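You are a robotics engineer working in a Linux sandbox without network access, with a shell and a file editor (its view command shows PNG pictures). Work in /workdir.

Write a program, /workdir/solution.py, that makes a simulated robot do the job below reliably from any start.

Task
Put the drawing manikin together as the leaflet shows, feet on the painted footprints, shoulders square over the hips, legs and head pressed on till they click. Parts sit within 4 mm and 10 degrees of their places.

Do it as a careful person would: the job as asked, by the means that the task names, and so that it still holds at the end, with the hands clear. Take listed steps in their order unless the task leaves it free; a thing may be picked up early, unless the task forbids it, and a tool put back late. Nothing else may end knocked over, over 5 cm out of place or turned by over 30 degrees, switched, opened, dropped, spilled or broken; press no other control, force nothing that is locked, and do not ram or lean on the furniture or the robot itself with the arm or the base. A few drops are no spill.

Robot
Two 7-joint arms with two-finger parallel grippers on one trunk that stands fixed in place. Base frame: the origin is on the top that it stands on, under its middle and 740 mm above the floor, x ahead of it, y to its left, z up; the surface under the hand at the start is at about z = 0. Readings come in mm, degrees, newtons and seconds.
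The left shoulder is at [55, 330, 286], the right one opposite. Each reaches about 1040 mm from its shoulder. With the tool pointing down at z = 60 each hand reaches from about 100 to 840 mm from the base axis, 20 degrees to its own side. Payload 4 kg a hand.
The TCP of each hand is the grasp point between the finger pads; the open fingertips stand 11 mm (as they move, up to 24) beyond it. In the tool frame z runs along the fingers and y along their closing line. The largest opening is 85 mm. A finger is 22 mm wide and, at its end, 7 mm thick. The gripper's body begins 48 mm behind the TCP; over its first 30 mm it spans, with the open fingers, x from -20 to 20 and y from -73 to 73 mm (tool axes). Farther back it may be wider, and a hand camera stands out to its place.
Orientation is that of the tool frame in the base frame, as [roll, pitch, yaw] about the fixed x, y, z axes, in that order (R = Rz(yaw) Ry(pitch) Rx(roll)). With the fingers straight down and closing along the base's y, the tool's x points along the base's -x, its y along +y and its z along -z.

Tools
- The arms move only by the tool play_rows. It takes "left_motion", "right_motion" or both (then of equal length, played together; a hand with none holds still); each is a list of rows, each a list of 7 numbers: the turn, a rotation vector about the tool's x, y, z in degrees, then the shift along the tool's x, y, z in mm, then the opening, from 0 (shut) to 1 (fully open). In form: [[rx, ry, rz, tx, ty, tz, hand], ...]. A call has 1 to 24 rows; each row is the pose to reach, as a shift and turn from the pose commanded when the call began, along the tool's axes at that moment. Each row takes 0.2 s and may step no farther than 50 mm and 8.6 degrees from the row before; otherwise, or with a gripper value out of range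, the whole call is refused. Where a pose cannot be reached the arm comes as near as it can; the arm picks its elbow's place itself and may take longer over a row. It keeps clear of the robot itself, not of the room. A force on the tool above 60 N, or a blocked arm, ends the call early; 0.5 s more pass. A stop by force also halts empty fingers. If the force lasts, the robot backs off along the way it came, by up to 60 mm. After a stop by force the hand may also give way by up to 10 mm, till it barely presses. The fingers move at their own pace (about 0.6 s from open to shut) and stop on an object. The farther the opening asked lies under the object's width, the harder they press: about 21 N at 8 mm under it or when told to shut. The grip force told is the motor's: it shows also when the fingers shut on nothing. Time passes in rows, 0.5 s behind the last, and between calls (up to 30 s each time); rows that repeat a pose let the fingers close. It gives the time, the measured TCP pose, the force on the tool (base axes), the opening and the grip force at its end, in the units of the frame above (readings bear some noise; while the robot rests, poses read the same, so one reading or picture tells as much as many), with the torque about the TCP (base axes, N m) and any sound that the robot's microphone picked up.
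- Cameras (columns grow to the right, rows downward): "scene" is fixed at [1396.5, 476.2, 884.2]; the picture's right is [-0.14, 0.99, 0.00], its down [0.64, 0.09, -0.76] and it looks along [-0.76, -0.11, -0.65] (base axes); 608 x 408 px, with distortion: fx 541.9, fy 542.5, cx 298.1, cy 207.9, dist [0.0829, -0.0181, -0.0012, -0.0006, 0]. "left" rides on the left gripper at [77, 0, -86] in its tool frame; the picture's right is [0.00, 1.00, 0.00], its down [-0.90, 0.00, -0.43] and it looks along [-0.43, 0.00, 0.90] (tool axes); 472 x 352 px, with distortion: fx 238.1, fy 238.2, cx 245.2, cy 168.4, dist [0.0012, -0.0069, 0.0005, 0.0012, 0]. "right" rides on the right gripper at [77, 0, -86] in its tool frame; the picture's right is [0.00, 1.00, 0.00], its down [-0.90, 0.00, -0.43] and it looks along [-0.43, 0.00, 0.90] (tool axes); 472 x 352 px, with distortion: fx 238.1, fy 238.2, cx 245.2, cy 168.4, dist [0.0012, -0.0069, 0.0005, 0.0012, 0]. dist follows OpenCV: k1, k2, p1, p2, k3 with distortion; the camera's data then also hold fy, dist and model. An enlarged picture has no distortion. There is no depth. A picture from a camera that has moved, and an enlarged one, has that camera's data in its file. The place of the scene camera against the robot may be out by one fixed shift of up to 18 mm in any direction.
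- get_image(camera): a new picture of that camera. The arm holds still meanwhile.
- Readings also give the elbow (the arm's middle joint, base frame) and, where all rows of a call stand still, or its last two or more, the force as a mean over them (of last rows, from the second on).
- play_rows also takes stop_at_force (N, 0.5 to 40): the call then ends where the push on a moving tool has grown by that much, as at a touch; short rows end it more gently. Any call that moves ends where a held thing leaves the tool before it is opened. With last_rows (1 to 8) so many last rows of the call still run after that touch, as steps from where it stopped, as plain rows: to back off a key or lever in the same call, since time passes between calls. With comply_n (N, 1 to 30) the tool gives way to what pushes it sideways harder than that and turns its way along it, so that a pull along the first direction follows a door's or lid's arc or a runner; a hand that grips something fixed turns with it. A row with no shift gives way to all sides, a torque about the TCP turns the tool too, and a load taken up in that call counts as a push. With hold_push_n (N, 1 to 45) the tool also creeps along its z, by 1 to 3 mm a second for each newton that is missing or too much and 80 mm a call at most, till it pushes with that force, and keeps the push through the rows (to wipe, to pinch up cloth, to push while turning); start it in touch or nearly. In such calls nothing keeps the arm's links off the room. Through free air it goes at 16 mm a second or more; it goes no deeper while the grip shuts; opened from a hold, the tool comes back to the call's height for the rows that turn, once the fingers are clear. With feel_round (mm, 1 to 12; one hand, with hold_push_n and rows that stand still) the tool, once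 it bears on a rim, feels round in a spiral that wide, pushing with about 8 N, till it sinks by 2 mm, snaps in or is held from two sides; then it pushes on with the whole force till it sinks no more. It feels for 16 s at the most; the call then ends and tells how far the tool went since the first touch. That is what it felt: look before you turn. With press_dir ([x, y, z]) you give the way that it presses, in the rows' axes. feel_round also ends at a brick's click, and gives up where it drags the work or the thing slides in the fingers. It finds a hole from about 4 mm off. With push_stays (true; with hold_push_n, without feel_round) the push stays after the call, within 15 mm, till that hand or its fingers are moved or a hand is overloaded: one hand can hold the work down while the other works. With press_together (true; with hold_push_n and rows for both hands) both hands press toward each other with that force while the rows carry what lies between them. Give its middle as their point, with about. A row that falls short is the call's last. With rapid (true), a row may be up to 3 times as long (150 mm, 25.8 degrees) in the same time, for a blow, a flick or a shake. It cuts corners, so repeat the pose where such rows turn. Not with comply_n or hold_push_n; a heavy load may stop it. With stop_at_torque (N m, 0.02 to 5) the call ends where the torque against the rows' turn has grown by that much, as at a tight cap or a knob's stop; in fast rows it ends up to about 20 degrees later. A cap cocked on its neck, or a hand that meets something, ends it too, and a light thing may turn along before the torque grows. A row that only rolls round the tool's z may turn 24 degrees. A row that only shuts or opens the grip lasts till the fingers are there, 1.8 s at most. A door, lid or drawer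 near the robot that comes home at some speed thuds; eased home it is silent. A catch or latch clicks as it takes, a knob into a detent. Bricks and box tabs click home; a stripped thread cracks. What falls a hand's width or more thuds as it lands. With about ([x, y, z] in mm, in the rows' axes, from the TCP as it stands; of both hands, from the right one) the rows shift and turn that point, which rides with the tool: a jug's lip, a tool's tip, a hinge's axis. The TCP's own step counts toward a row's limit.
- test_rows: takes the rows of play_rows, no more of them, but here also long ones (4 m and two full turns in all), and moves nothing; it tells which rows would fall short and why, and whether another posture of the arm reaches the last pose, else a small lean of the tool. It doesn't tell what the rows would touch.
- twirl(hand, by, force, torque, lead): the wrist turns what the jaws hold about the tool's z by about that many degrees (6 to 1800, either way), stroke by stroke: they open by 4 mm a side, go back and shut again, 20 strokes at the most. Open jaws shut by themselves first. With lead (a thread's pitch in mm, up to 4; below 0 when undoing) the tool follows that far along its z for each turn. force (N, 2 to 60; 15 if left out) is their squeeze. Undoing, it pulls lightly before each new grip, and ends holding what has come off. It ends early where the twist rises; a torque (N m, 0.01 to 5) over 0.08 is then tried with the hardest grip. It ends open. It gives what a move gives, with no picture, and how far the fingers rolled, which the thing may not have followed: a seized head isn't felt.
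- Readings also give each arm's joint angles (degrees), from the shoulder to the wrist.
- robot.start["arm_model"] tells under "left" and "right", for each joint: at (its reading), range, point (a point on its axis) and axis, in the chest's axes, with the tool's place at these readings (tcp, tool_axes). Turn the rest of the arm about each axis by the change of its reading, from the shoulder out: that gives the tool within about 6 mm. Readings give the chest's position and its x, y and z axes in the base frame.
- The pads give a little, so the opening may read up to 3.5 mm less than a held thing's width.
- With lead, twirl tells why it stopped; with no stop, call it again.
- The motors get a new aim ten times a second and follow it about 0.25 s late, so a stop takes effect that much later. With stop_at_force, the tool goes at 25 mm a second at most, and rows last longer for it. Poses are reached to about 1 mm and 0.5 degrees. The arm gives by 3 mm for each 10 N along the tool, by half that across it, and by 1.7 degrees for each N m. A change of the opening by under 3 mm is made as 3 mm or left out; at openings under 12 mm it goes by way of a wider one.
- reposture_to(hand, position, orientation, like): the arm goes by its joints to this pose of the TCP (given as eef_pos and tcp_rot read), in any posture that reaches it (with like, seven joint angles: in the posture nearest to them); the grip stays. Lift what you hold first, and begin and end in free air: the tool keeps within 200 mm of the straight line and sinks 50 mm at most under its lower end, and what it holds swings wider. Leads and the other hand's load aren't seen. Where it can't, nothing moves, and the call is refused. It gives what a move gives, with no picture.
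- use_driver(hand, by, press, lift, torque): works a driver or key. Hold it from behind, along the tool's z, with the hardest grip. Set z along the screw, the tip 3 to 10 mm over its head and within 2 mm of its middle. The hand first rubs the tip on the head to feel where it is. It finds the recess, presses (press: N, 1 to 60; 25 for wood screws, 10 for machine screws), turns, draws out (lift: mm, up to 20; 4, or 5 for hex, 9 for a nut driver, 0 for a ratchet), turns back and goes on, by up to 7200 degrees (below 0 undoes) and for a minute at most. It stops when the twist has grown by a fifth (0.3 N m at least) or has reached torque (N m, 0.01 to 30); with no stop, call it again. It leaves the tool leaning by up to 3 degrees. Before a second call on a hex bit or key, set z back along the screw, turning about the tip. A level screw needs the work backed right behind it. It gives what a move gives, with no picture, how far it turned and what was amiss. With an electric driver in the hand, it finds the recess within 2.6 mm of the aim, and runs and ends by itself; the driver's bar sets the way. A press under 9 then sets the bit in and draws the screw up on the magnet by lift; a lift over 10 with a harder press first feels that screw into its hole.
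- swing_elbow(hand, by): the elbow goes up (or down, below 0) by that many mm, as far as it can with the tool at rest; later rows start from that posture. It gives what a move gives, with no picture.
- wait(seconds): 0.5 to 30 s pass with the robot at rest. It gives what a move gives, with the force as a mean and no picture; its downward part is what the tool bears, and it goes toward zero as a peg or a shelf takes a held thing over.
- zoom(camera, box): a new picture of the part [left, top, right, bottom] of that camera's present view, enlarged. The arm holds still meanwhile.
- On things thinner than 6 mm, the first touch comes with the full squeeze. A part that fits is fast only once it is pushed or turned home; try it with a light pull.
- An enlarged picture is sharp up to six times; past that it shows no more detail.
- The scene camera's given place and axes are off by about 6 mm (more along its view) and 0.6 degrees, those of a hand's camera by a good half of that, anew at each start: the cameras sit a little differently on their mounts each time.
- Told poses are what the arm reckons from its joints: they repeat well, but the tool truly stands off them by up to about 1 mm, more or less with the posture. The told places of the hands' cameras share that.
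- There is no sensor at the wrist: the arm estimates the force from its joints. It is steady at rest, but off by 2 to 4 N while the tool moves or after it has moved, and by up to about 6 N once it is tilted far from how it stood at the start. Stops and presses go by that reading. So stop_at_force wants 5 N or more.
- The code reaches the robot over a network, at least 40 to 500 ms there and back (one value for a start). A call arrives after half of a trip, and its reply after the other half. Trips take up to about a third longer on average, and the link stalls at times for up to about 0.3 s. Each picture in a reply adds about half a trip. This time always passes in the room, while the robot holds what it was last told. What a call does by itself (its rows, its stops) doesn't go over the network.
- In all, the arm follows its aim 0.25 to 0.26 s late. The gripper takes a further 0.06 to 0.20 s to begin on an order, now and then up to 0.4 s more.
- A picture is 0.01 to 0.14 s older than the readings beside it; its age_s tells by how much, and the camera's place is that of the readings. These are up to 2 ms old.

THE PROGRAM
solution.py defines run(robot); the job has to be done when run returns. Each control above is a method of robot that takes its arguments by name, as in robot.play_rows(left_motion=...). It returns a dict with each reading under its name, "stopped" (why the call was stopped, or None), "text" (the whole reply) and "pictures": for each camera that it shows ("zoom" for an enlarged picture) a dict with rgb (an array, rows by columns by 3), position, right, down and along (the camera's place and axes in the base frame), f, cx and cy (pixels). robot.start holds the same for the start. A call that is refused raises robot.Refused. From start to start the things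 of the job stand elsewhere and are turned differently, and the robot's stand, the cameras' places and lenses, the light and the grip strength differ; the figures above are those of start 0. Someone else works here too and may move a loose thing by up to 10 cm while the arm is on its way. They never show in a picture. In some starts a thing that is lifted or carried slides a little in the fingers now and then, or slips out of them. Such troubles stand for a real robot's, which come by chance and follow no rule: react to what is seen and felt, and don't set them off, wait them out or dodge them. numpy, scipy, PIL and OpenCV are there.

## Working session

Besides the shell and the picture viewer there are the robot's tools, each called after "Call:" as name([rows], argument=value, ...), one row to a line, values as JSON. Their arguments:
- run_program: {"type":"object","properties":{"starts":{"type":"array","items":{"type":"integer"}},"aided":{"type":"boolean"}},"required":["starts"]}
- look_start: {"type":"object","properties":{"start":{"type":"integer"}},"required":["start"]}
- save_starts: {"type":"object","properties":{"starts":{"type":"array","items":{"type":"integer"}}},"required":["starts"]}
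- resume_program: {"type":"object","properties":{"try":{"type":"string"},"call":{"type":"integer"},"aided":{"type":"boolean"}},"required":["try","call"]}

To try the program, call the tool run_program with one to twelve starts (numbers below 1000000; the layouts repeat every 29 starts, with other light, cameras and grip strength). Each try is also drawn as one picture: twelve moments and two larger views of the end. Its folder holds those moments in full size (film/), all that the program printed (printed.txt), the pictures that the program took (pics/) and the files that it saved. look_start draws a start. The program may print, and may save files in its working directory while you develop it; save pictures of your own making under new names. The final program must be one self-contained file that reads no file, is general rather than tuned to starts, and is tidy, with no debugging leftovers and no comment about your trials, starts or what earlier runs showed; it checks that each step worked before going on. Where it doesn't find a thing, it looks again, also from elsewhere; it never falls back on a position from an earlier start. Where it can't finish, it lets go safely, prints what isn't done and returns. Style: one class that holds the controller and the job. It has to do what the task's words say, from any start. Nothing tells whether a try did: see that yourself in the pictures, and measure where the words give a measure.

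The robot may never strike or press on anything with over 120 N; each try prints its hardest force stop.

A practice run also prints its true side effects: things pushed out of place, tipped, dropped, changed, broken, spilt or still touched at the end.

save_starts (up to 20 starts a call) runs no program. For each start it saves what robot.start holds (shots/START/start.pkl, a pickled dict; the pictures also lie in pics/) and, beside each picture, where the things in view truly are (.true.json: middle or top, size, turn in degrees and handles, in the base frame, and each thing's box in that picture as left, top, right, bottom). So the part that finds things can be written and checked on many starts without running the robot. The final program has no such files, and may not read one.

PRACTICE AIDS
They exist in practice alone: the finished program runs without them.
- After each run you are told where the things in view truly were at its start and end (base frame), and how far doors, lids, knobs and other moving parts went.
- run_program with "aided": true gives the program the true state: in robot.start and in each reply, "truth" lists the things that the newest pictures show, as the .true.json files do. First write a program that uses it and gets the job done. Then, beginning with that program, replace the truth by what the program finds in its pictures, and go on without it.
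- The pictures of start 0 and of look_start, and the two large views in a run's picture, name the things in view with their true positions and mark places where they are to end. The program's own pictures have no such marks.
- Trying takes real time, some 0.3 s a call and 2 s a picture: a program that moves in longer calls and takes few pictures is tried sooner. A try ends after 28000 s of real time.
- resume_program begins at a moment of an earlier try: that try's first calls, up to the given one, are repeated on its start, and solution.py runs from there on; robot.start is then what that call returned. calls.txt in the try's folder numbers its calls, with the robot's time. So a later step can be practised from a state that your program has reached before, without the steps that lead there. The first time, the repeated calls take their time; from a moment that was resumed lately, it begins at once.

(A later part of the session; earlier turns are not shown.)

```bash
cd /workdir; cat src/60_main.py src/17_parts.py
```

```text
    # ------------------------------------------------------------ checking the figure

    def inspect(self, thing):
        """Measures how a part sits on the figure. Tells how far it is above its seat, or None if it isn't seen."""
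        points = np.vstack([self.seat_points(thing.kind, thing.seat), joined([thing]).points])
        view = self.look(self.hand, points, 10)
        try:
            self.measure_seat([view], thing.kind, thing.seat)
        except RuntimeError:
            return None
        seat = self.seat_pose(thing.kind, thing.seat)
        off, most = None, 0.45
        for rise in np.linspace(0, PARTS[thing.kind].entry, 2 + (PARTS[thing.kind].entry > 15)):
            thing.place = seat @ shift(z=rise)
            moved, share = self.measure([view], [thing], thing.place, (0.4, 0.4, 4, 2, 2, 5), grow=0.3)
            if share > most + 0.05:
                off, most = inverse(seat) @ moved @ thing.place, share
            if most > 0.6:
                break
        thing.place = seat
        if off is None:
            return None
        if PARTS[thing.kind].spins <= 2:
            thing.place = seat @ turn("z", heading(off))
        return off[2, 3]

    def inspect_anew(self, thing):
        """As inspect, but from one other side after another till the part is seen."""
        for x, y in CIRCLE[::11] * 50:
            if self.face(self.hand, apply(self.seat_pose(thing.kind, thing.seat), (x, y, 0)), 240):
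                rise = self.inspect(thing)
                if rise is not None:
                    return rise
        return None

    def twist(self, thing):
        """By how much a part of the figure is turned against the one that carries it."""
        return wrap(heading(inverse(self.seat_pose(thing.kind, thing.seat)) @ thing.place), 180)

    def press_home(self, thing):
        """Presses on the top of a part with the shut fingers."""
        hand = self.hand
        top = apply(thing.place, (0, 0, SHAPES[thing.kind].points[:, 2].max())) + fingertip(0) * UP
        blocks, spheres = self.obstacles(hand, but=thing), hand_spheres(0)
        goals = [pose(top + 22 * UP) @ turn("z", yaw) @ turn("x", 180) @ shift(y=3) for yaw in range(0, 360, 30)]
        if not self.visit_nearest(hand, goals, lambda goal: self.path_test(hand, [goal, goal @ shift(z=25)], blocks, spheres), 0):
            raise RuntimeError(f"the hand can't get at the top of the {thing.kind}")
        above, clicks = self.tool(hand), self.clicks
        self.line(hand, above @ shift(z=25), step=3, stop_at_force=7)
        self.press(32, [self.tool(hand)] * 8)
        self.line(hand, above @ shift(z=-15), step=15)
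        thing.clicked, thing.pressed = self.clicks > clicks, True

    def adjust(self, thing, rise):
        """Grips a part of the figure, and turns and pushes it to where it belongs."""
        hand, seat = self.hand, self.seat_pose(thing.kind, thing.seat)
        thing.place = shift(z=max(rise, 0)) @ thing.place
        grip = self.choose_grip(thing, [SimpleNamespace(place=seat, entry=rise, aside=(0, 0), drawback=0)])
        if grip is None:
            raise RuntimeError(f"the hand has no room to set the {thing.kind} right")
        self.close_on(thing, grip, [])
        moved = pose(thing.place[:3, 3]) @ turn("z", -self.twist(thing)) @ pose(-thing.place[:3, 3])
        self.play(hand, between(self.tool(hand), moved @ self.tool(hand), step_angle=3))
        self.move_figure(thing, moved)
        self.work_down(thing.place[:3, 3], self.tool(hand)[2, 3] - rise + 2)
        thing.place = seat
        self.let_go()

    def check(self, thing):
        """Makes sure that the part put on last sits right, and the chest with it."""
        for _ in range(4):
            rise = self.inspect(thing)
            if rise is None:
                rise = self.inspect_anew(thing)
            if rise is None:
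                self.search([thing.kind])
                if self.has_found([thing.kind]) or (PARTS[thing.kind].clicks and not thing.clicked):
                    self.figure, self.unchecked = self.figure[:-1], None
                    raise RuntimeError(f"the {thing.kind} has not stayed on its seat")
                print(f"The {thing.kind} doesn't show clearly on its seat, but it went on and lies nowhere else.")
                rise = 0.0
            askew = [t for t in self.figure[1:]
                     if (t is thing or t.kind == "chest") and not t.clicked and abs(self.twist(t)) > 5.5]
            if askew:
                self.adjust(askew[0], 0)
            elif PARTS[thing.kind].clicks and not thing.clicked and (rise > 3 or not thing.pressed):
                self.press_home(thing)
            elif rise > 3 and not thing.clicked:
                self.adjust(thing, rise)
            else:
                self.unchecked = None
                return
        raise RuntimeError(f"the {thing.kind} doesn't sit right")

    def has_dropped_on(self, kind):
        """Whether two views show a part that was lost on its seat; if so, it counts as put on."""
        for seat in self.free_seats(kind):
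            thing = SimpleNamespace(kind=kind, seat=seat, place=self.seat_pose(kind, seat), clicked=False, pressed=False)
            self.figure.append(thing)
            if self.inspect(thing) is not None and self.inspect_anew(thing) is not None:
                self.unchecked = thing
                return True
            self.figure.pop()
        return False

    # ------------------------------------------------------------ the job

    def loose_parts(self, kind):
        """The loose parts of a kind; doubtful ones only where there are no others."""
        things = [t for t in self.loose if t.kind == kind]
        return [t for t in things if t.merit > SURE] or things

    def has_found(self, kinds):
        """Whether all loose parts of some kinds have been seen beyond doubt."""
        found = [t.kind for t in self.loose if t.kind in kinds and t.merit > SURE]
        return all(found.count(kind) >= self.sought().count(kind) for kind in kinds)

    def search(self, kinds):
        """Looks from one place after another till all parts of some kinds are found.

        It begins where a part was lost, goes over the board, and ends with a circle round the first place."""
        end = np.sign(apply(inverse(self.board), self.arms[self.hand].shoulder)[0])
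        lost = [spot * (1, 1, 0) for spot in self.last_seen]
        circle = [spot + (x, y, 0) for spot in lost for x, y in CIRCLE[::4] * 230]
        for spot in lost + list(apply(self.board, STATIONS * (end, 1, 1))) + circle:
            if not self.has_found(kinds) and self.face(self.hand, spot, 400):
                self.scan(self.hand)
        if self.has_found(kinds):
            self.last_seen = []

    def survey(self):
        """Finds the board and the parts, and moves the farther arm out of the way."""
        self.find_workplace()
        self.scan(self.far)
        self.work_with(self.near)
        self.set_grip(self.hand, 20)
        for spot in apply(self.board, STATIONS):
            if self.face(self.hand, spot, 400):
                self.calibrate(self.hand)
                if self.locate_board(self.hand):
                    break
        else:
            raise RuntimeError("the nearer hand gets no view of the board")
        self.scan(self.hand)
        self.search(PARTS)

    def fetch(self, kind):
        """Finds and takes the next part of a kind, unless it turns out to be on its seat.

        The far hand, if it is near enough, picks up an arm that lies, and has a turn where the near one keeps failing."""
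        if not self.has_found([kind]):
            self.work_with(self.near)
            seat = self.seat_pose(kind, self.free_seats(kind)[0])
            if self.face(self.hand, seat[:3, 3], 240) and self.has_dropped_on(kind):
                return
            self.search([kind])
        things = self.loose_parts(kind)
        if not things:
            self.surprises += 1
            raise RuntimeError(f"no {kind} is to be found")
        self.reaches += 1
        distance = min(np.linalg.norm(thing.place[:3, 3] - self.arms[self.far].shoulder) for thing in things)
        in_reach = distance < 850 and not any(map(is_hanging, things))
        far_turns = (1, 2) if kind == "arm" else (4, 5)
        self.work_with(self.far if self.reaches % 6 in far_turns and in_reach else self.near)
        self.take(things)
        self.reaches = 0

    def place_held(self):
        """Seats the held part, or sets it down if that can't be done. An arm from the rack is set down only at the last."""
        thing = self.held
        thing.attempts += 1
        hung = is_hanging(changed(thing, place=thing.rest))
        to_seat = thing.attempts <= (9 if hung else 3) and self.hand == self.near
        goal = self.choose_goal(self.seat_goals(thing.kind)) if to_seat else None
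        if goal is not None:
            self.seat(goal)
        elif to_seat and hung:
            raise RuntimeError("there is no way to the arm's seat")
        elif self.is_offering(thing) and thing.attempts <= 3:
            self.hand_over()
        else:
            self.set_down()

    def step(self):
        """Does what comes next."""
        if self.surprises >= 2:
            self.find_board_again()
        if self.unchecked is not None:
            self.check(self.unchecked)
        elif self.held is None:
            self.fetch(self.missing()[0])
        else:
            self.place_held()

    def assemble(self):
        """Takes step after step, and tries again what fails, for as long as the figure keeps growing."""
        most, idle = 0, 0
        while self.missing() or self.unchecked is not None:
            idle += 1
            if len(self.figure) > most:
                most, idle, self.failed_aims = len(self.figure), 0, []
            if self.wedged:
                raise RuntimeError("the arm is caught on something")
            if idle > 20:
                raise RuntimeError("too many attempts have failed")
            try:
                self.step()
            except RuntimeError as trouble:
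                print(f"Trying again: {trouble}.")
                self.failed_aims.append(self.aim)

    def withdraw(self):
        """Lets go of what is still held and takes the hand away from the figure."""
        hand = self.hand
        if self.held is not None:
            try:
                self.set_down()
            except RuntimeError:
                self.line(hand, shift(z=-self.tool(hand)[2, 3]) @ self.tool(hand), step=5, stop_at_force=6)
                self.let_go()
        self.visit_nearest(hand, [self.figure[0].place @ shift(x, y, 330) @ turn("z", yaw) @ turn("x", 180)
                                  for x, y in CIRCLE[::4] * 170 for yaw in range(0, 360, 45)])

    def build(self):
        try:
            self.survey()
            self.assemble()
            askew = [thing.kind for thing in self.figure[1:] if abs(self.twist(thing)) > 10]
            print(f"Not done: the {askew[0]} has locked askew." if askew else "The manikin is put together.")
        except RuntimeError as trouble:
            undone = [f"the {t.kind} set right" for t in [self.unchecked] if t] + [f"{kind} put on" for kind in self.missing()]
            print(f"Giving up: {trouble}. Not done: {', '.join(undone)}.")
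        if self.overviews and not self.wedged:
            self.withdraw()


def run(robot):
    ManikinBuilder(robot).build()


# ---------------------------------------------------------------- parts

def part(seats, rests_on, entry, sites, spins=1, flips=False, clicks=False, drops=(0,)):
    """How a part joins the figure.

    seats: its poses on the plinth; rests_on: the parts that show where that is; entry: how far it slides on;
    sites: where to grip it, as x, z and the widths across y and x; spins and flips: how it may be turned;
    drops: how far above its seat it may be left to slide down its peg."""
    return SimpleNamespace(seats=seats, rests_on=rests_on, entry=entry, sites=sites, spins=spins, flips=flips,
                           clicks=clicks, drops=drops)


PARTS = {
    "leg": part([shift(x, 0, 20) for x in (-14, 14)], ["plinth"], 12, [(0, 110, 22.7, 22.7), (0, 48, 17.5, 17.5)],
                clicks=True),
    "hips": part([shift(z=148.3)], ["leg"], 10.7, [(0, 10, 32, 53.6), (0, 19, 30.5, 52)], spins=2),
    "ball": part([shift(z=178.4)], ["hips"], 32, [(0, 10, 27.5, 27.5)], spins=12, flips=True, drops=(0, 6)),
    "chest": part([shift(z=198.4)], ["hips", "ball"], 12, [(0, 40, 33.8, 56.6)], spins=2),
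    "arm": part([turn("z", a) @ shift(19.1, 0, 249.4) for a in (0, 180)], ["chest"], 10,
                [(20.5, -4, 18.8, 18.8), (20.5, -26, 16, 16), (20.5, -62, 13, 13)]),
    "neck": part([shift(z=249.4)], ["chest"], 22.3, [(0, 6, 15, 15)], spins=12, flips=True, drops=(0, 4, 8)),
    "head": part([shift(z=261.4)], ["chest", "neck"], 10.3, [(0, 19, 27, 27)], spins=12, clicks=True),
}
LIMBS = ("leg", "arm")
ORDER = [kind for kind in PARTS for _ in PARTS[kind].seats]
RACK_SLOTS = [RACK_ON_BOARD @ turn("z", a) @ shift(19.1, 0, 125.3) @ turn("y", 3) for a in (0, 180)]
STATIONS = np.array([(0, -20, 10), (230, -20, 10), (-230, -20, 10), (120, -150, 10), (-120, -150, 10), (120, 90, 10),
                     (-120, 90, 10), (400, -120, 10), (-400, -120, 10), (380, 120, 10), (-380, 120, 10)], float)


@cache
def symmetries(kind):
    """The poses in which a part fills the same room as it does unmoved."""
    spins = [turn("z", 360 * i / PARTS[kind].spins) for i in range(PARTS[kind].spins)]
    flip = shift(z=SHAPES[kind].points[:, 2].max()) @ turn("x", 180)
    return spins + [spin @ flip for spin in spins if PARTS[kind].flips]


def tilt(poses):
    """How far tools are from pointing straight down."""
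    return np.degrees(np.arccos(np.clip(-poses[..., 2, 2], -1, 1)))


def is_upright(kind, place):
    """Whether a part stands as it does in the figure."""
    return place[2, 2] > 0.98 or (PARTS[kind].flips and place[2, 2] < -0.98)


def is_hanging(thing):
    """Whether a loose thing is an arm on the rack."""
    return thing.kind == "arm" and thing.place[2, 3] > 100


def grips_of(thing):
    """Ways to grip a part as it rests: tool poses in its frame, each with its width, site and drawback.

    A round part that lies may also be taken by its two ends, if only to move it."""
    up, sites = thing.place[2, :3], []
    spins = np.arange(0, 360, 15) + (np.degrees(np.arctan2(up[1], up[0])) if np.hypot(*up[:2]) > 0.2 else 0)
    for rank, (x, z, across_y, across_x) in enumerate(PARTS[thing.kind].sites):
        for spin in spins if across_y == across_x else (0, 90, 180, 270):
            width = across_x if spin % 180 == 90 else across_y
            sites += [(shift(x, 0, z) @ turn("z", spin) @ turn("y", lean) @ turn("x", 180), width, 25 * rank + width - across_y)
                      for lean in range(-165, 181, 15)]
    if PARTS[thing.kind].spins > 2:
        length = SHAPES[thing.kind].points[:, 2].max()
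        sites += [(shift(z=length / 2) @ turn("z", spin) @ turn("x", side), length, 100) for spin in spins for side in (-90, 90)]
    slope = max(0.45, 0.1 + min(abs(up @ site[:3, 1]) for site, _, _ in sites))
    return [SimpleNamespace(tool=site @ shift(off, 0, depth - fingertip(width)), width=width, site=site,
                            drawback=drawback + 120 / depth + 8 * abs(off))
            for site, width, drawback in sites if tilt(thing.place @ site) < 62 and abs(up @ site[:3, 1]) < slope
            for depth in (2.5, 4.5, 6, 8, 11, 15) for off in (0, -4, 4, -7, 7)]


def room_blocks(workplace):
    """The table, and the wall with its shelf, brackets and peg rail, round the place where the board belongs.

    The pegs get more room above them."""
    boxes = [((-2000, -2000, -500), (2000, 2000, 0)), ((-2000, 531, 0), (2000, 1500, 2000)),
             ((-2000, 290, 737), (2000, 1500, 2000)), ((-520, 516, 410), (120, 1500, 495))]
    boxes += [((x - 60, 390, 590), (x + 60, 1500, 800)) for x in (-620, 620)]
    pegs = [rod(*apply(workplace, [(x, 530, z), (x, 447, z + 14)]), 13) for x in (-400, -200, 0) for z in (450, 500)]
    return [block(workplace @ pose(np.add(low, high) / 2), np.subtract(high, low) / 2) for low, high in boxes] + pegs
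```

```bash
cd /workdir; cat src/30_motion.py
```

```text
# ---------------------------------------------------------------- the controller and the job

class ManikinBuilder:
    """Finds the parts, takes them one by one and seats them. A step that fails raises RuntimeError."""

    def __init__(self, robot):
        self.robot = robot
        self.readings = dict(robot.start)
        chest = pose(robot.start["chest position"], np.array(robot.start["chest axes"]).T)
        self.arms = {hand: read_arm(robot.start["arm_model"][hand], chest, self.joints(hand)) for hand in HANDS}
        self.opening = {hand: MAX_OPENING for hand in HANDS}
        self.mount = {hand: CAMERA_MOUNT for hand in HANDS}
        self.mount_share = {hand: 0.35 for hand in HANDS}
        self.grey = {hand: np.zeros(2) for hand in HANDS}
        self.near = self.far = self.hand = None
        self.board = self.workplace = np.eye(4)
        self.figure = [SimpleNamespace(kind="plinth", place=PLINTH_ON_BOARD, seat=np.eye(4))]
        self.loose = [SimpleNamespace(kind="rack", place=RACK_ON_BOARD)]
        self.loose += [SimpleNamespace(kind="arm", place=slot, merit=2) for slot in RACK_SLOTS]
        self.held = self.unchecked = None
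        self.overviews = []
        self.last_seen = []
        self.aim, self.failed_aims = np.eye(4), []
        self.clicks = self.reaches = self.surprises = 0
        self.random = np.random.default_rng(0)
        self.shunned = {hand: [] for hand in HANDS}
        self.cut_off = []
        self.wedged = False

    # ------------------------------------------------------------ readings

    def call(self, name, **arguments):
        """Calls the robot, and keeps track of its readings and of the part that it holds."""
        reply = getattr(self.robot, name)(**arguments)
        self.readings.update(reply)
        self.clicks += any("heard" in line and "snap" in line for line in reply.get("text", "").splitlines())
        if self.held is not None:
            self.held.place = self.tool(self.held.hand) @ self.held.hold
        return reply

    def tool(self, hand):
        axes = Rotation.from_euler("xyz", self.readings[hand + "_tcp_rot"], degrees=True).as_matrix()
        return pose(self.readings[hand + "_eef_pos"], axes)

    def joints(self, hand):
        return np.array(self.readings[hand + "_joint angles"], float)

    def width(self, hand):
        return float(self.readings[hand + "_grip_width"])

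    def is_gripping(self, hand):
        return self.opening[hand] == 0 and self.width(hand) >= 5

    def check_grip(self):
        """Gives up the held part if the fingers have lost it."""
        if self.held is not None and self.width(self.held.hand) < 5:
            lost, self.held = self.held, None
            self.last_seen = [lost.place[:3, 3]]
            raise RuntimeError(f"the {lost.kind} has left the fingers")

    # ------------------------------------------------------------ clearance

    def robot_blocks(self, hand):
        """The trunk and the other arm."""
        other = HANDS[1 - HANDS.index(hand)]
        points, _, tools = forward(self.arms[other], self.joints(other)[None])
        blocks = [rod((0, 0, -50), (0, 0, 80), 65), rod((0, 0, 0), (0, 0, 1000), 38)]
        chain = [points[0, 1] * (1, 1, 0), points[0, 1], points[0, 3], points[0, 5], apply(tools[0], (0, 0, -140))]
        blocks += [rod(a - 55 * unit(b - a), b + 55 * unit(b - a), 70) for a, b in zip(chain, chain[1:])]
        return blocks + [block(tools[0] @ shift(z=-12), (22, 75, 38)), block(tools[0] @ shift(22, 0, -117), (92, 80, 69), 40)]

    def obstacles(self, hand, but=None):
        """All that a hand has to keep clear of. The leaflet gets a wide berth unless attempts keep failing."""
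        blocks = self.robot_blocks(hand) + room_blocks(self.workplace) + [block(self.board @ shift(z=5), (380, 150, 5))]
        berth = np.interp(len(self.failed_aims), (0, 2, 6), (12, 3, -5))
        for thing in self.loose + self.figure:
            if thing.kind == "leaflet":
                blocks.append(block(thing.place @ LEAFLET_LEAN @ shift(0, 12, 150), (210 + berth, 14 + berth / 2, 149 + berth)))
            elif thing is not but:
                blocks += body_blocks(SHAPES[thing.kind], thing.place)
        return blocks

    def moving_spheres(self, hand, opening=None):
        """Spheres that cover the hand, as it is and as it is to open, and what it holds."""
        spheres = [hand_spheres(self.width(hand))]
        if opening is not None:
            spheres.append(hand_spheres(opening))
        if self.held is not None and self.held.hand == hand:
            spheres.append(body_spheres(SHAPES[self.held.kind], self.held.hold))
        return np.vstack(spheres)

    def room(self, hand, joints, blocks, spheres):
        """For each posture, its gap to each obstacle and, last, a measure of the room that the arm leaves itself."""
        arm = self.arms[hand]
        points, axes, tools = forward(arm, joints)
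        on_hand, (on_links, radii) = carry(tools, spheres[:, :3]), link_spheres(points, axes)
        found = np.minimum(gaps(on_hand, spheres[:, 3], blocks), gaps(on_links, radii + LINK_MARGIN, blocks))
        own = [(segment_distance(on_hand, arm.shoulder, end) - spheres[:, 3]).min(1) - 55
               for end in (points[:, 3], points[:, 1] * (1, 1, 0))]
        own += [2 * np.abs(joints - posture).max(1) - 12 for posture in self.shunned[hand]]
        return np.column_stack([found, np.minimum(np.min(own + [5 * (limit_room(arm, joints) - 3)], 0), 60)])

    def path_room(self, hand, joints, path, blocks, spheres):
        """The room (steps, n, obstacles) along a path of rows from each posture, and the postures at its end."""
        traced, reached = [joints], np.ones(len(joints), bool)
        for goal in path:
            joints, miss = approach(self.arms[hand], joints, goal, 2)
            traced.append(joints)
            reached &= miss < 2.5
        if len(joints) == 1:
            traced = [a + (b - a) * s for a, b in zip(traced, traced[1:]) for s in (0, 0.25, 0.5, 0.75)] + traced[-1:]
        room = self.room(hand, np.vstack(traced), blocks, spheres).reshape(len(traced), len(joints), len(blocks) + 1)
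        room[:, ~reached] = -1e3
        return room, joints

    def path_test(self, hand, stops, blocks, spheres, then=None):
        """A function that tells, for postures at the first of some poses, whether rows lead through the rest."""
        path = [p for a, b in zip(stops, stops[1:]) for p in between(a, b, step=30)]

        def passable(joints, slack=0.0):
            room, ends = self.path_room(hand, joints, path, blocks, spheres)
            fit = (room[:, :, :-1].min((0, 2)) > -0.5 - slack) & (room[:, :, -1].min(0) > 5 - 2 * slack)
            return fit & then(ends, slack) if then and fit.any() else fit
        return passable

    @staticmethod
    def roomy(room, tight_start=True, tight_end=True):
        """Whether paths keep a margin, which may dwindle only toward an end that is tight anyway."""
        wanted = np.full(room.shape, 8.0)
        if tight_start:
            wanted = np.minimum(wanted, np.maximum(np.maximum.accumulate(room) - 4, np.clip(room[0] - 1.5, -45, 1)))
        if tight_end:
            wanted = np.minimum(wanted, np.maximum(np.maximum.accumulate(room[::-1])[::-1] - 4, 1))
        return (room >= wanted).all((0, 2))

    # ------------------------------------------------------------ planning

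    def lifted(self, hand, tool, height):
        """The tool pose raised to a height and drawn to where the arm reaches it."""
        result = tool.copy()
        result[2, 3] = max(tool[2, 3], height)
        way = result[:3, 3] - WRIST_TO_TCP * result[:3, 2] - self.arms[hand].shoulder
        out = np.linalg.norm(way[:2])
        farthest = np.sqrt(max(700.0 ** 2 - way[2] ** 2, 1.0))
        if height > tool[2, 3] and out > farthest:
            result[:2, 3] -= way[:2] * (1 - farthest / out)
        return result

    def safe_height(self, spheres, *tools):
        """The tool's height at which it passes over any loose part, wherever that may have been put."""
        kinds = self.missing()[self.held is not None:]
        top = max([SHAPES[kind].points[:, 2].max() for kind in kinds] + [40])
        return top + 22 + max((spheres[:, 3] - spheres[:, :3] @ tool[2, :3]).max() for tool in tools)

    def crossings(self, hand, goal, spheres):
        """Pairs of poses over the tool and over a goal, from the lowest safe height up."""
        start = self.tool(hand)
        lowest = min(start[2, 3], goal[2, 3])
        if np.linalg.norm(goal[:2, 3] - start[:2, 3]) > 110:
            lowest = max(lowest, self.safe_height(spheres, start, goal))
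        heights = [lowest] + [h for h in (130, 190, 250, 310, 370, 440) if h > lowest + 20]
        return [(self.lifted(hand, start, h), self.lifted(hand, goal, h)) for h in heights]

    def plan_rows(self, hand, goal, then, blocks, spheres):
        """A way to a pose by rows alone, or None."""
        start, now = self.tool(hand), self.joints(hand)[None]
        for long_way in (False, True):
            for a, b in self.crossings(hand, goal, spheres):
                path = between(start, a, step=35) + between(a, b, long_way) + between(b, goal, step=35)
                room, end = self.path_room(hand, now, path, blocks, spheres)
                if self.roomy(room)[0] and then(end, 3)[0]:
                    return path, [], []
        return None

    def ramps(self, hand, goals, then, blocks, spheres):
        """The postures to which rows lead up from the tool, and those from which they lead down to any of some goals.

        Each comes with these rows and a drawback. The present posture and those at the goals need no rows."""
        start, now, arm = self.tool(hand), self.joints(hand), self.arms[hand]
        rises, sinks = [SimpleNamespace(joints=now, rows=[start], drawback=TIGHT)], []
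        for a, _ in self.crossings(hand, goals[0], spheres):
            rows = between(start, a, step=35)
            room, top = self.path_room(hand, now[None], rows, blocks, spheres)
            if self.roomy(room)[0] and hand_gap(a[None], spheres + (0, 0, 0, SWING), blocks)[0] >= 4:
                rises.append(SimpleNamespace(joints=top[0], rows=rows, drawback=len(rows)))
        for rank, goal in enumerate(goals):
            for b, drawback in [(goal, TIGHT)] + [(b, 0) for _, b in self.crossings(hand, goal, spheres)]:
                options, rows = postures(arm, b), between(b, goal, step=35)
                if len(options) and hand_gap(b[None], spheres + (0, 0, 0, SWING), blocks)[0] >= 2:
                    room, end = self.path_room(hand, options, rows, blocks, spheres)
                    fit = self.roomy(room, tight_start=False) & then(goal)(end)
                    drawbacks = drawback + 12 * rank + len(rows) + 2 * (60 - room[0].min(1)) + np.abs(options[:, 4])
                    sinks += [SimpleNamespace(joints=q, rows=rows, drawback=d) for q, d in zip(options[fit], drawbacks[fit])]
        return rises, sinks

    def can_sweep(self, hand, a, b, blocks, spheres):
        """Whether the joints can turn evenly from one posture to another, the tool near its straight line."""
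        places = forward(self.arms[hand], np.linspace(a, b, 12))[2][:, :3, 3]
        straight = np.linspace(places[0], places[-1], len(places))
        if np.linalg.norm(places - straight, axis=1).max() > 150 or places[:, 2].min() < straight[:, 2].min() - 30:
            return False
        count = max(np.abs(b - a).max() / 3, np.linalg.norm(np.diff(places, axis=0), axis=1).max() * 0.7)
        return self.roomy(self.room(hand, np.linspace(a, b, int(count) + 3), blocks, spheres)[:, None])[0]

    def wriggle(self, hand, joints, blocks, spheres):
        """Small steps of the tool that lead from a posture to more room, each with the posture that it leaves."""
        arm, height = self.arms[hand], self.safe_height(spheres, turn("x", 180))
        joints, tools = joints[None, None], forward(arm, joints[None])[2][None]
        floors, steps = np.minimum(self.room(hand, joints[0], blocks, spheres) - 1.5, 8), np.zeros((1, 6))
        for size in np.geomspace(2, 14, 30).clip(0, 10):
            i = self.random.integers(len(steps), size=90)
            steps = 1.3 * unit(steps[i]) + self.random.normal(0, 0.5, (90, 6))
            goals = tools[i, -1] @ motions(unit(steps) * size * (1.6, 1.6, 1.6, 0.35, 0.35, 0.7))
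            reached, miss = approach(arm, joints[i, -1], goals, 2)
            room = self.room(hand, reached, blocks, spheres)
            lack = np.maximum(36 - room, 0) ** 2 / 20
            lack = lack.sum(1) + np.maximum(height - goals[:, 2, 3], 0) / 4 + tilt(goals) / 2
            best = [j for j in lack.argsort() if miss[j] < 1 and (room[j] >= floors[i[j]]).all()][:9]
            if not best:
                break
            joints, tools = (np.hstack([old[i], new[:, None]])[best] for old, new in ((joints, reached), (tools, goals)))
            floors, steps = np.maximum(floors[i], np.minimum(room - 4, 8))[best], steps[best]
        return list(tools[0]), joints[0]

    def winding_ramps(self, hand, ramps, blocks, spheres):
        """Ramps that wind out of the tight postures among some others; their rows lead outward."""
        found, starts = [], []
        for ramp in ramps:
            if ramp.drawback >= TIGHT and len(starts) < 4 and all(np.abs(ramp.joints - q).max() > 30 for q in starts):
                starts.append(ramp.joints)
                rows, joints = self.wriggle(hand, ramp.joints, blocks, spheres)
                free = self.room(hand, joints, blocks, spheres + (0, 0, 0, SWING)).min(1) > 2
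                found += [SimpleNamespace(joints=joints[i], rows=rows[:i + 1], drawback=ramp.drawback - TIGHT / 2 + 2 * i)
                          for i in np.flatnonzero(free)[::-4]]
        return found

    def roadmap(self, hand, rises, sinks, blocks, spheres, density):
        """Postures, those of the rises and sinks first, and pairs of them that are near each other, with costs.

        density: how many postures are tried for every 20 degrees of the first joint."""
        arm, ends = self.arms[hand], np.array([ramp.joints for ramp in rises + sinks])
        outermost = [max(ramps, key=lambda ramp: len(ramp.rows)).joints for ramps in (rises, sinks)]
        wide = np.vstack([swung(np.array(outermost)), hanging_postures(arm, self.random)])
        wide = wide[rough_gap(arm, wide, blocks) > 0]
        wide = np.vstack([wide[wide[:, 0] // 20 == i][:density] for i in range(-9, 9)])
        wide = wide[self.room(hand, wide, blocks, spheres).min(1) >= 9]
        nodes = np.vstack([ends, wide])
        weighted = nodes * JOINT_SWEEPS
        nearest = len(ends) + KDTree(weighted[len(ends):]).query(weighted, 30)[1]
        pairs = np.column_stack([np.arange(nearest.size) // 30, nearest.ravel()])
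        pairs = np.unique(np.vstack([pairs, pairs[:, ::-1]]), axis=0)
        pairs = pairs[(pairs[:, 1] >= len(rises)) & ((pairs[:, 0] < len(rises)) | (pairs[:, 0] >= len(ends)))]
        clear = np.minimum(rough_gap(arm, nodes, blocks)[pairs].min(1) - 1, 0)
        pairs = pairs[rough_gap(arm, nodes[pairs].mean(1), blocks) > clear]
        low = forward(arm, nodes)[2][:, 2, 3] < self.safe_height(spheres, turn("x", 180))
        costs = 15 + np.linalg.norm(weighted[pairs[:, 0]] - weighted[pairs[:, 1]], axis=1) + 60 * low[pairs[:, 1]]
        return nodes, pairs, costs

    def find_detour(self, hand, rises, sinks, blocks, spheres, density):
        """A way from one of some rises through the roadmap to one of some sinks, or None."""
        nodes, pairs, costs = self.roadmap(hand, rises, sinks, blocks, spheres, density)
        origin, sound = len(nodes), set()
        pairs = np.vstack([pairs, [(origin, i) for i in range(len(rises))]])
        costs = np.r_[costs, [rise.drawback for rise in rises]]
        for _ in range(1000):
            graph = csr_matrix((costs, pairs.T), shape=(origin + 1,) * 2)
            total, before = dijkstra(graph, indices=origin, return_predecessors=True)
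            total = total[len(rises):][:len(sinks)] + [sink.drawback for sink in sinks]
            if total.min() > 1e6:
                break
            route = [len(rises) + total.argmin()]
            while route[0] >= len(rises):
                route.insert(0, before[route[0]])
            for i, j in set(zip(route, route[1:])) - sound:
                if self.can_sweep(hand, nodes[i], nodes[j], blocks, spheres):
                    sound.add((i, j))
                else:
                    costs[(pairs[:, 0] == i) & (pairs[:, 1] == j)] = 2e6
            if sound.issuperset(zip(route, route[1:])):
                return rises[route[0]].rows, self.straighten(hand, nodes[route], blocks, spheres), sinks[total.argmin()].rows
        return None

    def straighten(self, hand, route, blocks, spheres):
        """A route of postures without needless stops or wrist turns; its start is left out."""
        even = route.copy()
        even[:, 6] = np.linspace(route[0, 6], route[-1, 6], len(route))
        if all(self.can_sweep(hand, a, b, blocks, spheres) for a, b in zip(even, even[1:])):
            route = even
        kept = [0]
        while kept[-1] < len(route) - 1:
            kept.append(next(j for j in range(len(route) - 1, kept[-1], -1) if j == kept[-1] + 1
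                             or self.can_sweep(hand, route[kept[-1]], route[j], blocks, spheres)))
        return list(route[kept[1:]])

    def plan_travel(self, hand, goals, then, spheres):
        """A way to one of some poses, as rows, postures and rows again, that leaves the arm fit for what follows.

        then(goal)(joints) tells for postures at a goal whether the next moves can be made from them."""
        blocks, feasible = self.obstacles(hand), []
        for goal in goals:
            ends = postures(self.arms[hand], goal) if len(feasible) < 7 else []
            if len(ends) and (then(goal)(ends) & (self.room(hand, ends, blocks, spheres).min(1) > 1)).any():
                feasible.append(goal)
                way = self.plan_rows(hand, goal, then(goal), blocks, spheres)
                if way is not None:
                    return way
        rises, sinks = self.ramps(hand, feasible[:4], then, blocks, spheres) if feasible else ([], [])
        if not sinks:
            return None
        wide = spheres + (0, 0, 0, SWING)
        pairs = [(rise.drawback + sink.drawback + np.abs(rise.joints - sink.joints).max(), rise, sink)
                 for rise in rises for sink in sinks]
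        for _, rise, sink in sorted(pairs, key=lambda pair: pair[0])[:30]:
            if self.can_sweep(hand, rise.joints, sink.joints, blocks, wide):
                return rise.rows, [sink.joints], sink.rows
        sinks.sort(key=lambda sink: sink.drawback)
        for density in (220, 700):
            rises += self.winding_ramps(hand, rises, blocks, spheres)
            sinks += [changed(ramp, rows=ramp.rows[::-1]) for ramp in self.winding_ramps(hand, sinks, blocks, spheres)]
            way = self.find_detour(hand, rises, sinks, blocks, wide, density)
            if way is not None:
                return way
        self.cut_off += [sink.joints[:3:2] for sink in sinks]
        return None

    # ------------------------------------------------------------ motion

    def play(self, hand, path, opening=None, **options):
        """Plays tool poses as rows, with the fingers going to an opening in mm. Returns the last reply."""
        if opening is not None:
            self.opening[hand] = opening
        grip = float(np.clip(self.opening[hand] / MAX_OPENING, 0, 1))
        start = self.tool(hand)
        size = int(np.ceil(len(path) / np.ceil(len(path) / 24)))
        for first in range(0, len(path), size):
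            steps = [inverse(start) @ goal for goal in path[first:first + size]]
            rows = [[*Rotation.from_matrix(s[:3, :3]).as_rotvec(degrees=True).tolist(), *s[:3, 3].tolist(), grip]
                    for s in steps]
            reply = self.call("play_rows", **{hand + "_motion": rows}, **options)
            self.check_grip()
            start = start @ steps[-1]
            if reply["stopped"] or apart(self.tool(hand), start)[0] > 15:
                break
        return reply

    def line(self, hand, goal, step=45.0, opening=None, **options):
        return self.play(hand, between(self.tool(hand), goal, step=step), opening, **options)

    def set_grip(self, hand, opening):
        return self.play(hand, [self.tool(hand)], opening)

    def follow(self, hand, path, opening=None):
        """Plays a path, if it moves at all, and lets the arm settle. Tells whether the tool is at its end."""
        start = self.tool(hand)
        path = [p for p, q in zip(path, [start] + path) if max(apart(p, q)) > 0.3]
        if not path and opening in (None, self.opening[hand]):
            return True
        path = path or [start]
        reply = self.play(hand, path + path[-1:], opening)
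        if reply["stopped"] or "leant on" in reply["text"]:
            self.shunned[hand].append(self.joints(hand))
            reached = np.argmin([sum(apart(self.tool(hand), p)) for p in path])
            self.wedged = bool(self.line(hand, ([start] * 2 + path)[reached], step=10)["stopped"])
            return False
        distance, angle = apart(self.tool(hand), path[-1])
        return distance < 4 and angle < 2

    def turn_joints(self, hand, joints):
        """Sends the arm to a posture. Tells whether it was stopped on the way."""
        goal = forward(self.arms[hand], joints[None])[2][0]
        try:
            reply = self.call("reposture_to", hand=hand, position=goal[:3, 3].tolist(), orientation=angles(goal),
                              like=joints.tolist())
        except self.robot.Refused:
            return False
        self.check_grip()
        return bool(reply["stopped"])

    def reposture(self, hand, joints):
        """Changes the arm's posture, in stages so short that it picks no way of its own. Tells whether it got there."""
        stages = int(np.abs(joints - self.joints(hand)).max() / 50) + 1
        for stage in np.linspace(self.joints(hand), joints, stages + 1)[1:]:
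            start = self.joints(hand)
            if self.turn_joints(hand, stage):
                self.shunned[hand].append(self.joints(hand))
                self.wedged = self.turn_joints(hand, start)
                return False
            if np.abs(self.joints(hand) - stage).max() > 9:
                self.shunned[hand].append(stage)
                return False
        return True

    def visit(self, hand, goals, then=None, opening=None):
        """Takes the tool round everything known to one of some poses, the first ones by preference.

        Tells whether it got there; then(goal) gives the test that the posture there has to pass.
        The fingers go to an opening: before the move if it is narrower, else after it."""
        then = then or (lambda goal: lambda joints, slack=0: np.ones(len(joints), bool))
        narrow = None
        if opening is not None:
            narrow, room = min(opening, self.opening[hand]), hand_gap(np.array(goals), hand_spheres(opening), self.obstacles(hand))
            goals = [goal for goal, gap in zip(goals, room) if gap > 1]
        for _ in range(4):
            way = None if self.wedged else self.plan_travel(hand, goals, then, self.moving_spheres(hand, narrow))
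            if way is None:
                return False
            first, route, last = way
            goal = (first + last)[-1]
            if (self.follow(hand, first, narrow) and all(self.reposture(hand, joints) for joints in route)
                    and self.follow(hand, last) and max(apart(self.tool(hand), goal)) < 4
                    and then(goal)(self.joints(hand)[None], 5)[0]):
                return self.follow(hand, [], opening)
        return False

    def visit_nearest(self, hand, goals, then=None, opening=None):
        """As visit, with the poses that are nearest and least slanted first."""
        goals = sorted(goals, key=lambda goal: np.dot(apart(self.tool(hand), goal), (1, 3)) + 3 * tilt(goal))
        return self.visit(hand, goals, then, opening)

    def work_with(self, hand):
        """Makes a hand the working one, after the other has moved out of its way."""
        if hand != self.hand:
            out, side = 580 if self.hand == self.near else 400, self.arms[self.hand].shoulder[1]
            rests = [shift(out, side + y, 330) @ turn("z", yaw) @ turn("x", 180)
                     for y in (0, -50, 50) for yaw in (90, 180, 270)]
            self.visit_nearest(self.hand, rests)
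            self.hand, self.cut_off = hand, []

    def stand_off(self, hand, near, points, then, opening=None):
        """Goes beside and above a pose, for a first look at some points that lie there."""
        blocks, spheres = self.obstacles(hand), self.moving_spheres(hand, opening)
        height = max(self.safe_height(spheres, near), near[2, 3] + 15)
        side = np.copysign(45, (self.arms[hand].shoulder - near[:3, 3]) @ near[:3, 1])
        bases = [near @ shift(z=(height - near[2, 3]) / near[2, 2])] if 10 < tilt(near) < 63 else []
        goals = [self.lifted(hand, base @ shift(x, y), height)
                 for x in (0, -45) for base in bases + [near] for y in (side, -side, 0)] + [near]
        goals = [goal for goal in goals if in_sight(self.preview(hand, goal), points).mean() > 0.35] or goals
        if not self.visit(hand, goals, lambda goal: self.path_test(hand, [goal, near], blocks, spheres, then), opening):
            raise RuntimeError("the arm finds no way there")
```

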